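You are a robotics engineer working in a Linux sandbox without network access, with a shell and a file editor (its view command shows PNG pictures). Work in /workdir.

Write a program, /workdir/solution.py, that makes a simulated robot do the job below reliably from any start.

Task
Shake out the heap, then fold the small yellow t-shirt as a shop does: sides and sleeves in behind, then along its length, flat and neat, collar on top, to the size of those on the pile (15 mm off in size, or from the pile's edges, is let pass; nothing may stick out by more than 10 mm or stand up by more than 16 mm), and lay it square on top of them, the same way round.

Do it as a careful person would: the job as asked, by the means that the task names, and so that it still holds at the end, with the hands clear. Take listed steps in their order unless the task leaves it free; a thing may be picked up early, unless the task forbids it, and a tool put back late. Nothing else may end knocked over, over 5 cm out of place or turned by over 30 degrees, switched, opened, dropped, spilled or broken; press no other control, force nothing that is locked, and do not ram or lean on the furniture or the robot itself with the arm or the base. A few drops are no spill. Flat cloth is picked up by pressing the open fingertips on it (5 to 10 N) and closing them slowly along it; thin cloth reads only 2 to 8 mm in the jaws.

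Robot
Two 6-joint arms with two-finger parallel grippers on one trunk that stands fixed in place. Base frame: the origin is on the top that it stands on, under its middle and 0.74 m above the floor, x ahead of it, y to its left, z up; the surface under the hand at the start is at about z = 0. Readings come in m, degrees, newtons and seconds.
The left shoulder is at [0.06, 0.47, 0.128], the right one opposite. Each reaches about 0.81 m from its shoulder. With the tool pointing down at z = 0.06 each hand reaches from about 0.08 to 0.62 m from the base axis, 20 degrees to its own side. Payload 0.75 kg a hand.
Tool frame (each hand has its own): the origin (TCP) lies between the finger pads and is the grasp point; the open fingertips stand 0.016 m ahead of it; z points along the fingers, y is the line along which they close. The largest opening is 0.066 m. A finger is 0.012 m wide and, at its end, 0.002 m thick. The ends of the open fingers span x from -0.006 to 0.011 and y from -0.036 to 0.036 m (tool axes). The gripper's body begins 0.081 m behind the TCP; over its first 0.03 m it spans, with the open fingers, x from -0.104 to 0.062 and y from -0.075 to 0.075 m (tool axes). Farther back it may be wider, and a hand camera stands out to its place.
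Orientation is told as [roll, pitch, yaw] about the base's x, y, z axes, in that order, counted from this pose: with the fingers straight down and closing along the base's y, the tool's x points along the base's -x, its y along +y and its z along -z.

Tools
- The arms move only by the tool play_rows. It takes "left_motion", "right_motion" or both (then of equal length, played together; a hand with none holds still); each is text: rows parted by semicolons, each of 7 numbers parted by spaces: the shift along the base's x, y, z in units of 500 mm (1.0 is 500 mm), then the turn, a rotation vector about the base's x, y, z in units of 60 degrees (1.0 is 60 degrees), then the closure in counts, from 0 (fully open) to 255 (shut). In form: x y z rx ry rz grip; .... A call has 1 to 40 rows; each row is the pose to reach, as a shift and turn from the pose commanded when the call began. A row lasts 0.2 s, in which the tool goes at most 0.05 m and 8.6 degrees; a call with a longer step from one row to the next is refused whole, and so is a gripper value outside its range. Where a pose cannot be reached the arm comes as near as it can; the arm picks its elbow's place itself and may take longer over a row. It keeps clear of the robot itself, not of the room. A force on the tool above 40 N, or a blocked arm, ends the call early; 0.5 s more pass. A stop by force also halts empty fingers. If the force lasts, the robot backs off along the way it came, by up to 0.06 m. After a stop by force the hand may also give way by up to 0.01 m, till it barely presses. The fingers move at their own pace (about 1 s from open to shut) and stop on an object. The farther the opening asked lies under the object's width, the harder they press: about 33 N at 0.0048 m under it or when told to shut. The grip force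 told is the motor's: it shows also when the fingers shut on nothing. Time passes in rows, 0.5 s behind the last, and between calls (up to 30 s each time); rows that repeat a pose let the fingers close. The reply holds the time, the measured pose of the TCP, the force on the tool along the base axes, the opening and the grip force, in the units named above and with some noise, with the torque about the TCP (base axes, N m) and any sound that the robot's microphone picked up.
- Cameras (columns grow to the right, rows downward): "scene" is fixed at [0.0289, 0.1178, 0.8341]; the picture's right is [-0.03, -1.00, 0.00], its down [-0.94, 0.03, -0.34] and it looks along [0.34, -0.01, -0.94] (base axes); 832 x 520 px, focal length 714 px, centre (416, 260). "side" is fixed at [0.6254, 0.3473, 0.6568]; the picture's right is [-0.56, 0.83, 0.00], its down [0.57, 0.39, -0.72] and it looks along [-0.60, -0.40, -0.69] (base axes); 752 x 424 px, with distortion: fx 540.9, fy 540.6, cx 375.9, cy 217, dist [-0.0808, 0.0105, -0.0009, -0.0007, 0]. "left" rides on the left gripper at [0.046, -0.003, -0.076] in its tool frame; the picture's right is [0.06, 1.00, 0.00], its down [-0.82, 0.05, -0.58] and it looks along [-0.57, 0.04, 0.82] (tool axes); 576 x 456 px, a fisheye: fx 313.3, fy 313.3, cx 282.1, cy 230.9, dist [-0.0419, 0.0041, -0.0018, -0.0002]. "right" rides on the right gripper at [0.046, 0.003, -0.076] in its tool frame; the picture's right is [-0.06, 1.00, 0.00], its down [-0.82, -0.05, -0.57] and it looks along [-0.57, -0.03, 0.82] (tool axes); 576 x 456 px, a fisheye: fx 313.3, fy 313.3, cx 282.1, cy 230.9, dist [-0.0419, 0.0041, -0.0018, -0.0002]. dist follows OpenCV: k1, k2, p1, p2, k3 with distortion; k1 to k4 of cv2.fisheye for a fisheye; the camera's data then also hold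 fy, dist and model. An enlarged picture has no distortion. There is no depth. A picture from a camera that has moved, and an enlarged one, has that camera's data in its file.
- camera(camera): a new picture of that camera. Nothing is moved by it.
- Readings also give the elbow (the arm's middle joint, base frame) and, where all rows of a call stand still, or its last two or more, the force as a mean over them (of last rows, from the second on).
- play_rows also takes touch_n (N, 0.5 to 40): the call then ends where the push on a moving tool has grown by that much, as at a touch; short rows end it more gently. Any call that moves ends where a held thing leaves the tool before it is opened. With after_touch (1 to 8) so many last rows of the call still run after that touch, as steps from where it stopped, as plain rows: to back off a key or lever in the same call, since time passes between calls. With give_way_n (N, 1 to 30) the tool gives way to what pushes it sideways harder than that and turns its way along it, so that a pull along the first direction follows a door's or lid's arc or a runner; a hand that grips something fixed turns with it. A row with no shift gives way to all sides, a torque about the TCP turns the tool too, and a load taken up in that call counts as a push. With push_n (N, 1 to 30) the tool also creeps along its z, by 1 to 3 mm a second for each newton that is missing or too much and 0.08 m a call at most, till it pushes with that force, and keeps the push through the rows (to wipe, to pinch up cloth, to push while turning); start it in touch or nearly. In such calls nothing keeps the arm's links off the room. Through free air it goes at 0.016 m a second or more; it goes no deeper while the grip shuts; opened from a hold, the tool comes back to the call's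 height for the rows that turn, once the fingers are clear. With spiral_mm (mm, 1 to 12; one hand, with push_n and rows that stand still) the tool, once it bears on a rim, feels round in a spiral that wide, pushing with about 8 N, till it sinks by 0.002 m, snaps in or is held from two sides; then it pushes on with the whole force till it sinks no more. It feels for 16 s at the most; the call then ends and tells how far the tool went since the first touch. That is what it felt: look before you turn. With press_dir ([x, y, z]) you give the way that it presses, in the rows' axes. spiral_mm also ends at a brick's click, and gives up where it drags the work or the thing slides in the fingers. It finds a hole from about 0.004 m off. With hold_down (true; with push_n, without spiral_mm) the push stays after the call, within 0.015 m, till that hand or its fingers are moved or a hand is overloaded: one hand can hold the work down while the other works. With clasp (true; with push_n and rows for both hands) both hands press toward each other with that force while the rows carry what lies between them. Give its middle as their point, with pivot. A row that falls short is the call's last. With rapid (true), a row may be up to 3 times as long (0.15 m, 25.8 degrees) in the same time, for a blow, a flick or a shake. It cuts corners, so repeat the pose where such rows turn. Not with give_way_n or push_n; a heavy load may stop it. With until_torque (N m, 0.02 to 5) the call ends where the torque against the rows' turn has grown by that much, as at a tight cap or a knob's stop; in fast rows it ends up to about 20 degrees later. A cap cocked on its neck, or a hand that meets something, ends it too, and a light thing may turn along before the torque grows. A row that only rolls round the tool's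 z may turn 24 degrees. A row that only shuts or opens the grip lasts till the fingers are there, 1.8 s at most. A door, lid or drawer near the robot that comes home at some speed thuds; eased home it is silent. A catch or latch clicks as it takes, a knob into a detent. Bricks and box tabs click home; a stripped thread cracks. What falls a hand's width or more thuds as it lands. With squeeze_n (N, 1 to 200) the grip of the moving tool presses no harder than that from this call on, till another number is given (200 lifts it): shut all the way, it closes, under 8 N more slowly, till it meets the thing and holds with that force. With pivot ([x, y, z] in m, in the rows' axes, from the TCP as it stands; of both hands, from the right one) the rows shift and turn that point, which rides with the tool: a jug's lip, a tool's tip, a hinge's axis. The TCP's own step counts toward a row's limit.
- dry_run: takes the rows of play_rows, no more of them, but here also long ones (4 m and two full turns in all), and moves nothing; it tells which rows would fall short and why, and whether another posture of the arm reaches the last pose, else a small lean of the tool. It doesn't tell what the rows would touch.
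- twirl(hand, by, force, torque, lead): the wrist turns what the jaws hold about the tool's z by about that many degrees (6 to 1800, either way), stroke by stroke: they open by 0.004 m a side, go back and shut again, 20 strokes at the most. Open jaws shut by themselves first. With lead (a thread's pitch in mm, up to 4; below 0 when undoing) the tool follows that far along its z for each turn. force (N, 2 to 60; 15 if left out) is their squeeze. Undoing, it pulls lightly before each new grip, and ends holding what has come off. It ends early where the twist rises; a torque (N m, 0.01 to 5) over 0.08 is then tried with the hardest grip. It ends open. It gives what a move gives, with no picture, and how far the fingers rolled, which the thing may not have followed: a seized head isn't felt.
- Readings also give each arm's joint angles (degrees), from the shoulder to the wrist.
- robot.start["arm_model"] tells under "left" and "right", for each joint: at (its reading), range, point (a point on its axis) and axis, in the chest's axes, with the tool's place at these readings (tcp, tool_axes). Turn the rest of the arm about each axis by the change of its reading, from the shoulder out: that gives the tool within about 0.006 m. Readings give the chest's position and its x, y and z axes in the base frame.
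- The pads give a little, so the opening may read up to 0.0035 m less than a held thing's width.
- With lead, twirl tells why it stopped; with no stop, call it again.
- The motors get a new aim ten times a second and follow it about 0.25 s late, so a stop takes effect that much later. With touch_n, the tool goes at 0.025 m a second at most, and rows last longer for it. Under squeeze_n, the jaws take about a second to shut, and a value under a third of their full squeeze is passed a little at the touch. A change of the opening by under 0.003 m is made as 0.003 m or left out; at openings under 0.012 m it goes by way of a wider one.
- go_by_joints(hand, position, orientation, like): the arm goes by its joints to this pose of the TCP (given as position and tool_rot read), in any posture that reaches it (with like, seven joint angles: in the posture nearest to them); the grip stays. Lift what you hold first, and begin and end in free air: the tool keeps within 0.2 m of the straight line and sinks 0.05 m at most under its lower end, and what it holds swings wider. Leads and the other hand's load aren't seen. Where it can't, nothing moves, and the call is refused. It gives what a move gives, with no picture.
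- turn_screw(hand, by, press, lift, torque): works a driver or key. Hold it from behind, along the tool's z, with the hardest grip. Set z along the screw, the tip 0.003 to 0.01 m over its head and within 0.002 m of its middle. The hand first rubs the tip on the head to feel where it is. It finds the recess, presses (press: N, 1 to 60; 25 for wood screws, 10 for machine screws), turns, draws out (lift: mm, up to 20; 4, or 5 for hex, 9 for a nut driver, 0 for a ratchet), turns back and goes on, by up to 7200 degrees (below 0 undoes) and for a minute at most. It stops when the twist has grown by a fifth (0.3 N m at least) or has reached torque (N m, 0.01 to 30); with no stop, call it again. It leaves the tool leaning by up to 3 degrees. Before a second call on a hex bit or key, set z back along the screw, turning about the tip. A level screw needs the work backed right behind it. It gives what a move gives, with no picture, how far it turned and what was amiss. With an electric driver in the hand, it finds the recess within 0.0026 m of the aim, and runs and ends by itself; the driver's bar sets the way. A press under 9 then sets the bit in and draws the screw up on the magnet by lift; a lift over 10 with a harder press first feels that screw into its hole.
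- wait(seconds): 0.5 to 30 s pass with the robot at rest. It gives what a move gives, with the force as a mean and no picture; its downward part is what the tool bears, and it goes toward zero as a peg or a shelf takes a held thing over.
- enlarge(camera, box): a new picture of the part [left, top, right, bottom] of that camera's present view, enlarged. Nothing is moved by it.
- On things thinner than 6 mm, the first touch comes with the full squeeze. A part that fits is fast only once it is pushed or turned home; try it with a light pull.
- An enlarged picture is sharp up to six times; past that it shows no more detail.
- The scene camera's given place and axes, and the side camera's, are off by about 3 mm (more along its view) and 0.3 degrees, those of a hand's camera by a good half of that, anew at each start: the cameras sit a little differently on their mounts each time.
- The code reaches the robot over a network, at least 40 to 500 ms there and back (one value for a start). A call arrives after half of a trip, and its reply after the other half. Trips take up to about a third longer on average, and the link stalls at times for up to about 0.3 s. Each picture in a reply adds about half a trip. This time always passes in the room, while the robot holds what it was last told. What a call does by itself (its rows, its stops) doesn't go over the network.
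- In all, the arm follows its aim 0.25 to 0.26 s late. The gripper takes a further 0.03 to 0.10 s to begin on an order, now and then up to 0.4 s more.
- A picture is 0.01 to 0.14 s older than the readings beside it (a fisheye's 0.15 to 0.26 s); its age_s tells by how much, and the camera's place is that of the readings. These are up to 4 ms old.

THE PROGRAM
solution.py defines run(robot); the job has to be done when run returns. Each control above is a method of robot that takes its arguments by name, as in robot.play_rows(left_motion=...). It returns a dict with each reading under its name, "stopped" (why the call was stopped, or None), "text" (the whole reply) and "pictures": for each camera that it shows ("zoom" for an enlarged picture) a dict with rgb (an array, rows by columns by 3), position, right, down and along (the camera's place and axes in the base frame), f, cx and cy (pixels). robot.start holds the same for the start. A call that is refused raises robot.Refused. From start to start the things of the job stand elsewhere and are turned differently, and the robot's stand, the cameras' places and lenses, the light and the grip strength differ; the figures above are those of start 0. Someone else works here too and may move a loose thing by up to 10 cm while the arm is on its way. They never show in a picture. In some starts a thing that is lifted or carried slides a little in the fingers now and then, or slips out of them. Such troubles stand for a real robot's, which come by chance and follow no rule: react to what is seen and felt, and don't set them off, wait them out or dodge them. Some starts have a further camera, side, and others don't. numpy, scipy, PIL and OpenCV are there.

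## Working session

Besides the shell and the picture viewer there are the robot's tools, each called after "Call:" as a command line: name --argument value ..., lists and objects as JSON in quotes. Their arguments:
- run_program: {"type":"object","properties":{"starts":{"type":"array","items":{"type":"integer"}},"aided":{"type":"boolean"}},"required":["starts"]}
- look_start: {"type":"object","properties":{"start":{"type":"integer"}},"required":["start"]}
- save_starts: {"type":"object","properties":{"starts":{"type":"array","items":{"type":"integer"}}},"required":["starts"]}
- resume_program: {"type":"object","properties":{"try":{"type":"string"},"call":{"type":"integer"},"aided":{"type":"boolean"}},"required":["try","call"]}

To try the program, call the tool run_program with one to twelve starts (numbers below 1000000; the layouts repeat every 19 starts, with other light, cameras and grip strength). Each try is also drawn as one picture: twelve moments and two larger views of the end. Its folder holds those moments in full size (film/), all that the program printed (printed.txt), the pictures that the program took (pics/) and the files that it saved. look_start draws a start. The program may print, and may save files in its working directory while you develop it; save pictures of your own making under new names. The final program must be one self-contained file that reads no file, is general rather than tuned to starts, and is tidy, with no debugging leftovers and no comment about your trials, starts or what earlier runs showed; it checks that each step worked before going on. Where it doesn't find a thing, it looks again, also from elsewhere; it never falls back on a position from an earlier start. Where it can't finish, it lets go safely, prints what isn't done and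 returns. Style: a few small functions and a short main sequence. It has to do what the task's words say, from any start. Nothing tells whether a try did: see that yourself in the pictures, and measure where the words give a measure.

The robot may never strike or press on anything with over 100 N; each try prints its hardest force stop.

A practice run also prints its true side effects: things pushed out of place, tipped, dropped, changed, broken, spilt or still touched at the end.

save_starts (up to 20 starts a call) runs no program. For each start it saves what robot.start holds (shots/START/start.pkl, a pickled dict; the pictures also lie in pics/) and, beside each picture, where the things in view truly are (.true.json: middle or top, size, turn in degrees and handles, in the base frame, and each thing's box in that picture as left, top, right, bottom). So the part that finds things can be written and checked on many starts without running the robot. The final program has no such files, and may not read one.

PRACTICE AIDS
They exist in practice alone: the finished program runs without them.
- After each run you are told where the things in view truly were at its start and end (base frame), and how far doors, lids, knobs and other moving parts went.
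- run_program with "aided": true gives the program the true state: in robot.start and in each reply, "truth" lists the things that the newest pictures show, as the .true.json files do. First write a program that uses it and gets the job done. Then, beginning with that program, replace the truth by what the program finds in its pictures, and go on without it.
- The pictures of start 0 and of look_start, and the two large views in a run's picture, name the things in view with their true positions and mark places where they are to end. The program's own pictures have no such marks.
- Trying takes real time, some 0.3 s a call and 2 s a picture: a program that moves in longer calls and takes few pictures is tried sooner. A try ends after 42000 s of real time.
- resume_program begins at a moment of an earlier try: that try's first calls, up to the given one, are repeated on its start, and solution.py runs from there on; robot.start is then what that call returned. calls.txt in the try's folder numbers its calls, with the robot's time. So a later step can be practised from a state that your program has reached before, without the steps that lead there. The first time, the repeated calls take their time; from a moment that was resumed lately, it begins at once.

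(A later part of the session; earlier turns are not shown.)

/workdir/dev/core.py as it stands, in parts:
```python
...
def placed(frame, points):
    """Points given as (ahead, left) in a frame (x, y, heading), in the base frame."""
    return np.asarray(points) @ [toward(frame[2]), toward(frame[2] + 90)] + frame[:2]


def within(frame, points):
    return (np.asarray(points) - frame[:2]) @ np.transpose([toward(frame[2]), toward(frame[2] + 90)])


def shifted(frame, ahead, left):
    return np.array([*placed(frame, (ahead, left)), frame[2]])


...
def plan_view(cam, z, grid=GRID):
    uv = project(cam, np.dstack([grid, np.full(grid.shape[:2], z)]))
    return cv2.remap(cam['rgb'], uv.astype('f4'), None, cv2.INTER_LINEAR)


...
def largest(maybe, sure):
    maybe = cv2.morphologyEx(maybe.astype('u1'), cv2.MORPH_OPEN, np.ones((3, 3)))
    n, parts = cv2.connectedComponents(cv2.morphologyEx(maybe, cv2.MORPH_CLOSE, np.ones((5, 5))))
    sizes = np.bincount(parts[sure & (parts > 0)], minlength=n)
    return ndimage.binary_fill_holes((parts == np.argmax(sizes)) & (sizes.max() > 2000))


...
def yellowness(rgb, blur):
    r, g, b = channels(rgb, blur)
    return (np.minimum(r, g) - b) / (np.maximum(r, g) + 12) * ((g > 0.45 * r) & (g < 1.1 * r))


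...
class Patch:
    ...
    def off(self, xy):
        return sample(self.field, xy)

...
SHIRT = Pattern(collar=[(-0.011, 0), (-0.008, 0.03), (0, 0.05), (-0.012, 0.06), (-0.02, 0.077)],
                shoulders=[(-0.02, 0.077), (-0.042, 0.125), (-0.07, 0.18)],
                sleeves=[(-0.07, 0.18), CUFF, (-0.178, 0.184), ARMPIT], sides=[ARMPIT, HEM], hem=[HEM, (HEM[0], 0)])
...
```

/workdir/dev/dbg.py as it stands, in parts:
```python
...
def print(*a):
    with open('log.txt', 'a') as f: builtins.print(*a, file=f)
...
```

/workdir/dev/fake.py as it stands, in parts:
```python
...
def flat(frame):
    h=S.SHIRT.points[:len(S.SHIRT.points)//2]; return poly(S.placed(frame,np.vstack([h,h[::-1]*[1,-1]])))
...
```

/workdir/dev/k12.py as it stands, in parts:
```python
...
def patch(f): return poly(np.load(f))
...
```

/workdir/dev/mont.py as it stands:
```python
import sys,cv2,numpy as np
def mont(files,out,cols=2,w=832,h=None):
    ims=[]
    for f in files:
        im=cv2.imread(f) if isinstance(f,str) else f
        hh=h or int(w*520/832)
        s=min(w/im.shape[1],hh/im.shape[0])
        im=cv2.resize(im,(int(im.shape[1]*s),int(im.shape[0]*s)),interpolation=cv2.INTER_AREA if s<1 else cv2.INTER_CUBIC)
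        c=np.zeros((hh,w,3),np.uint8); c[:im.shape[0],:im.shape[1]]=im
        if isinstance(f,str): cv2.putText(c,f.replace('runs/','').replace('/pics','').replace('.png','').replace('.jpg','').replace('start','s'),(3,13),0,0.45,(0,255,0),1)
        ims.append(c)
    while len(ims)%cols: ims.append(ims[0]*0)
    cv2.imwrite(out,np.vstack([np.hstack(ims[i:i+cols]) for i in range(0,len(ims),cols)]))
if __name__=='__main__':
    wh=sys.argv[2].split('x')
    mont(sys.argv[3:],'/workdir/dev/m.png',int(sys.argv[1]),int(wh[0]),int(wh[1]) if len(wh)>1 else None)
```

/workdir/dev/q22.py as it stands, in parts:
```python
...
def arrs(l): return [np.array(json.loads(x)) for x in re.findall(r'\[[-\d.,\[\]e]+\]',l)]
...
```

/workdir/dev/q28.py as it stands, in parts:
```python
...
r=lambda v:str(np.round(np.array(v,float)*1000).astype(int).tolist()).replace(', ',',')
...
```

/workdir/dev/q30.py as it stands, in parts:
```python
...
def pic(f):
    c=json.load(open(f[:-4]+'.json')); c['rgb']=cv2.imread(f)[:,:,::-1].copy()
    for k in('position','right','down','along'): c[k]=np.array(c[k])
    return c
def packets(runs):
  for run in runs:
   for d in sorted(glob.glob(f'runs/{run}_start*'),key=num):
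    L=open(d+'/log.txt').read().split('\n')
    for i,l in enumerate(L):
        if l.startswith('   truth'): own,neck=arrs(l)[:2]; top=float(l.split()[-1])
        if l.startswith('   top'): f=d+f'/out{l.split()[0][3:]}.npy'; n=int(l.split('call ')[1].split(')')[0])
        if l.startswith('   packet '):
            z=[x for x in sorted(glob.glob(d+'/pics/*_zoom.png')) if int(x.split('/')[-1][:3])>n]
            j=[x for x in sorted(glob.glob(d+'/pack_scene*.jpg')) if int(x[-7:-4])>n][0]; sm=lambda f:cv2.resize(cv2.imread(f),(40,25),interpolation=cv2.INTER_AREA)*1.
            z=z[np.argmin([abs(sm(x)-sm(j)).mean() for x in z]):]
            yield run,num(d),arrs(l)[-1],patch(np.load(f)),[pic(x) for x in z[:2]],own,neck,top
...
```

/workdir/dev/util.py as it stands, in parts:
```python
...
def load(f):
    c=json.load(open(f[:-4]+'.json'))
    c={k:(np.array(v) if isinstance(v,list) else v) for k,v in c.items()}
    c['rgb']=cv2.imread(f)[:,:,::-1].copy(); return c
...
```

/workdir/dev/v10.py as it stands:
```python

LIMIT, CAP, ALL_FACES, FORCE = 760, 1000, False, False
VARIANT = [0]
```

View /workdir/dev/m.png

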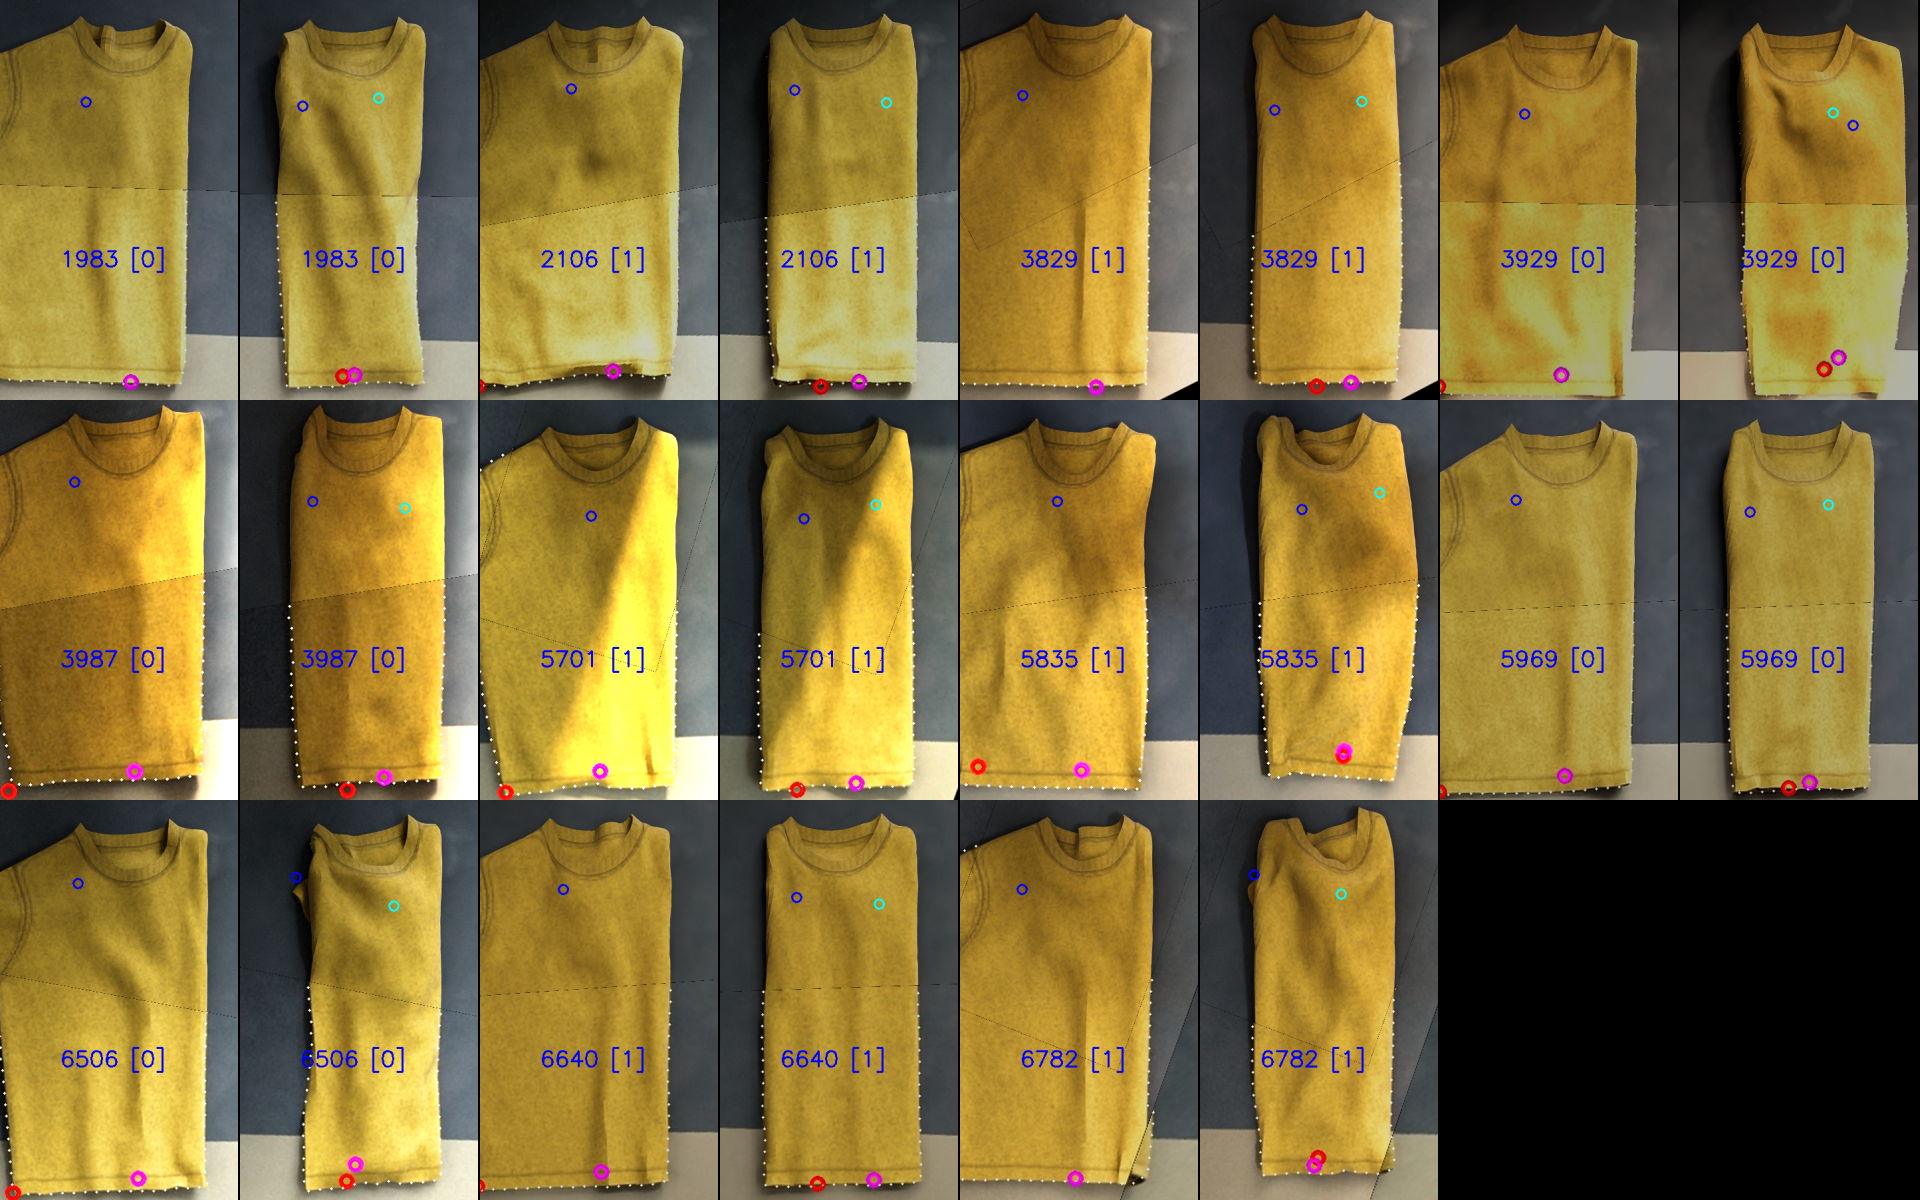

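```bash
cd /workdir; for s in 3929 5835 6782 6506 3829; do echo $s; awk '/   edge/{f=1} f' runs/034_start$s/log.txt | grep -E "edge|shut|s/[0-9]+ fold_side |left the|!!" | sed -n '1,3p;7p' | cut -d' ' -f3- | cut -c1-150; done; cat > dev/q53.py <<'E'
from q30 import *
ims=[]
for s in sys.argv[2:]:
    fs=[f for f in sorted(glob.glob(f'runs/{sys.argv[1]}_start{s}/pics/*.png')) if 'left' in f or 'right' in f][-8:]
    for f in fs[4:]:
        im=cv2.imread(f)[::-1,::-1].copy() if 0 else cv2.imread(f); cv2.putText(im,s+f[-12:-4],(10,40),0,1.2,(255,0,0),2); ims.append(im)
mont(ims,'dev/m.png',8,240,190)
E
python3 dev/q53.py 034 3929 5835 6782 6506 3829 2106 1983 5969
```

```text
3929
 edge [0.515,-0.012,-0.09] 0.006
pinch/shut | l [481,63,3] e[-2,3,0] F[-8,9,2] w36.1 | r [151,60,3] e[0,0,0] F[1,8,10] w35.7
pinch/shut/shut | l [481,63,3] e[-1,-2,-1] F[0,-3,10] w5.7 | r [151,60,3] e[0,0,0] F[0,-2,11] w2.3
fold_side | l [484,7,47] e[-4,2,-28] F[13,-10,-2] w3.0 | r [144,9,45] e[1,-5,-9] F[-2,-13,-1] w1.9
5835
 edge [0.515,-0.009,-0.164] 0.009
pinch/shut | l [459,65,3] e[-2,1,0] F[-9,9,2] w35.9 | r [151,65,3] e[-1,0,-8] F[1,7,10] w36.2
pinch/shut/shut | l [459,65,3] e[1,1,-1] F[0,0,9] w3.6 | r [151,65,3] e[-1,1,-8] F[1,6,10] w2.0
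fold_side | l [462,12,48] e[-5,1,-29] F[10,-11,-2] w3.4 | r [146,11,43] e[0,-5,-13] F[-1,-12,-1] w2.0
6782
 edge [0.515,-0.003,1.495] 0.006
pinch/shut | l [452,69,3] e[-2,3,0] F[-8,9,2] w35.5 | r [149,60,3] e[-1,0,1] F[1,7,12] w35.5
pinch/shut/shut | l [452,69,3] e[0,-1,0] F[2,-2,12] w3.5 | r [149,60,3] e[0,-1,1] F[1,4,11] w2.0
fold_side | l [458,16,45] e[-4,2,-26] F[10,-10,-2] w3.5 | r [144,9,42] e[2,-5,-5] F[-1,-13,0] w2.0
6506
 edge [0.515,-0.011,-0.075] 0.002
pinch/shut | l [476,64,3] e[-1,3,3] F[-9,9,3] w36.4 | r [140,63,3] e[-1,-1,-3] F[0,8,12] w35.7
pinch/shut/shut | l [476,64,3] e[-2,-2,2] F[-3,2,9] w3.1 | r [140,63,3] e[0,0,-4] F[0,5,10] w3.4
fold_side | l [477,8,50] e[-3,3,-29] F[13,-10,-2] w2.7 | r [137,11,42] e[0,-5,-10] F[-1,-12,1] w1.7
3829
 edge [0.515,0.001,2.548] 0.002
pinch/shut | l [451,72,3] e[-2,3,1] F[-9,9,2] w36.0 | r [140,56,3] e[1,-1,1] F[1,8,10] w35.7
pinch/shut/shut | l [451,72,3] e[1,2,0] F[-5,7,10] w5.2 | r [140,56,3] e[2,-1,1] F[0,-1,10] w3.8
fold_side | l [458,20,46] e[-4,3,-28] F[10,-9,-2] w2.9 | r [136,6,45] e[3,-5,-8] F[-1,-13,-1] w3.5
```

View /workdir/dev/m.png

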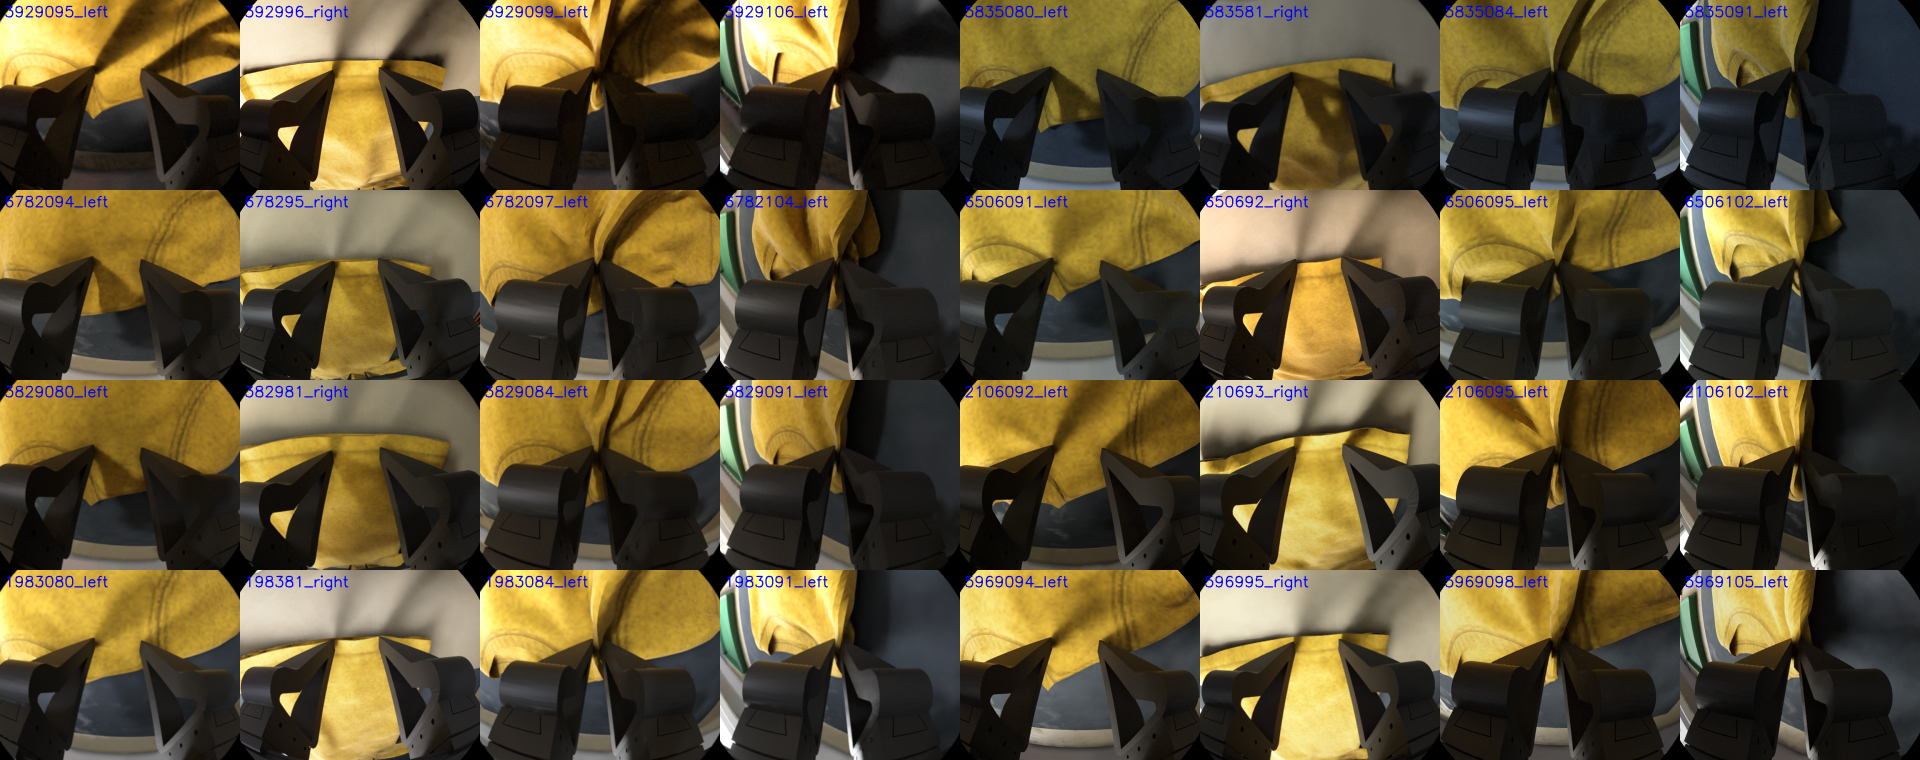

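```bash
cd /workdir; cat > dev/q54.py <<'E'
from q30 import *
def seam(picture, frame, z, step=0.0005, wide=0.034):
    plan = S.plan_view(picture, z, placed(frame, np.dstack(np.mgrid[0.03:-0.12:-step, 0.09:-0.09:-step])))
    cloth = S.yellowness(plan, 2) > 0.25
    edge = np.argmax(S.largest(cloth, cloth).any(1))
    dark = ndimage.gaussian_filter(np.log(plan[edge:edge + 170, :, 1] + 10.0), (1.3, 3), order=(2, 0))
    depth, middle, radius, across = np.mgrid[0.053:0.079:step, -0.028:0.028:29j, 0.035:0.06:4j, -wide:wide:27j]
    seams = ndimage.map_coordinates(dark, [(depth - across ** 2 / (2 * radius)) / step, (0.09 - middle - across) / step], order=1)
    c=np.percentile(seams, 30, axis=-1); return middle[...,0].flat[c.argmax()]
def horns(P,frame):
    shifts, collar = np.mgrid[-0.02:0.02:0.001, -0.04:0.04:0.001].reshape(2, -1).T, S.SHIRT.parts['collar']
    points = placed(frame, collar[abs(collar[:, 1]) < 0.062] + shifts[:, None])
    return shifts[np.argmin(np.minimum(abs(P.off(points)), 0.006).mean(1)), 1]
A={'FACE':[],'edge':[],'strip':[]}
for run in sys.argv[1:]:
  for d in sorted(glob.glob(f'runs/{run}_start*'),key=num):
    L=open(d+'/log.txt').read().split('\n'); zs=sorted(glob.glob(d+'/pics/*_zoom.png'))[-3:]
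    if not any(l.startswith('   strip ') for l in L): continue
    for i,l in enumerate(L):
        if l.startswith('   truth'): own,neck=arrs(l)[:2]
        if l.startswith('   top'): f=d+f'/out{l.split()[0][3:]}.npy'
        k=(l.split() or [''])[0]
        if k in A and 'False' not in l:
            fr=arrs(l)[0]; P=patch(np.load(f)); fr=S.shifted(fr,within(fr,P.outline)[:,0].max(),0); t=within(fr,neck[:2])[1]; p=pic(zs.pop(0))
            A[k].append([t,seam(p,fr,.008,wide=.026)-t,seam(p,fr,.008)-t,horns(P,fr)-t])
for k in A: print(k,*[r(c) for c in np.transpose(A[k])],r(np.mean(A[k],0)),r(np.std(A[k],0)),sep='\n  ')
E
python3 dev/q54.py 034; grep -h -E "lopsided|FAILED" runs/034_start*/log.txt | cut -c1-50 | tr -d '\n'
```

```text
FACE
  [-6,-1,-3,0,-1,-3,-6,-8,6,-6,-5]
  [8,3,5,-2,-1,3,6,0,-6,8,-1]
  [8,3,3,-2,-1,3,4,0,-6,6,-1]
  [5,0,-2,0,40,2,2,2,-5,4,-2]
  [-3,2,2,4]
  [4,4,4,12]
edge
  [-1,10,1,7,16,9,-2,5,19,2,3]
  [-7,6,5,-7,-4,3,6,-3,-11,10,-7]
  [-7,6,5,-7,-4,3,6,-3,-13,10,-7]
  [-5,2,-1,-1,5,9,2,2,-7,8,-5]
  [6,-1,-1,1]
  [7,7,7,5]
strip
  [-9,3,8,25,8,-3,20,-1,9,2,3]
  [-3,3,2,-5,0,1,-10,-3,-21,0,-29]
  [-3,3,2,-7,0,1,-10,-3,-19,0,-29]
  [6,5,4,-2,-1,10,6,9,9,14,-15]
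  [6,-6,-6,4]
  [9,10,10,7]
   lopsided -0.008 -1.0 76.0   lopsided 0.004 -1.0 76.0   lopsided 0.01 -1.0 76.0   lopsided 0.02 -1.0 76.0   STRIP FAILED the sides are not folded in evenly   lopsided 0.002 -1.0 76.0   STRIP FAILED the sides are not folded in evenly   lopsided 0.004 -1.0 76.0   STRIP FAILED the sides are not folded in evenly   lopsided 0.022 -1.0 76.0   STRIP FAILED the sides are not folded in evenly   lopsided 0.008 -1.0 76.0   lopsided 0.012 -1.0 76.0   lopsided 0.012 -1.0 76.0   STRIP FAILED the sides are not folded in evenly   lopsided -0.016 -1.0 76.0
```

```bash
cd /workdir; wc dev/core.py dev/job.py dev/dbg.py dev/v12.py dev/v10.py
```

```text
  392  2109 17137 dev/core.py
  566  3800 29957 dev/job.py
  125   884  7767 dev/dbg.py
   43   301  2265 dev/v12.py
    3    12    70 dev/v10.py
 1129  7106 57196 total
```

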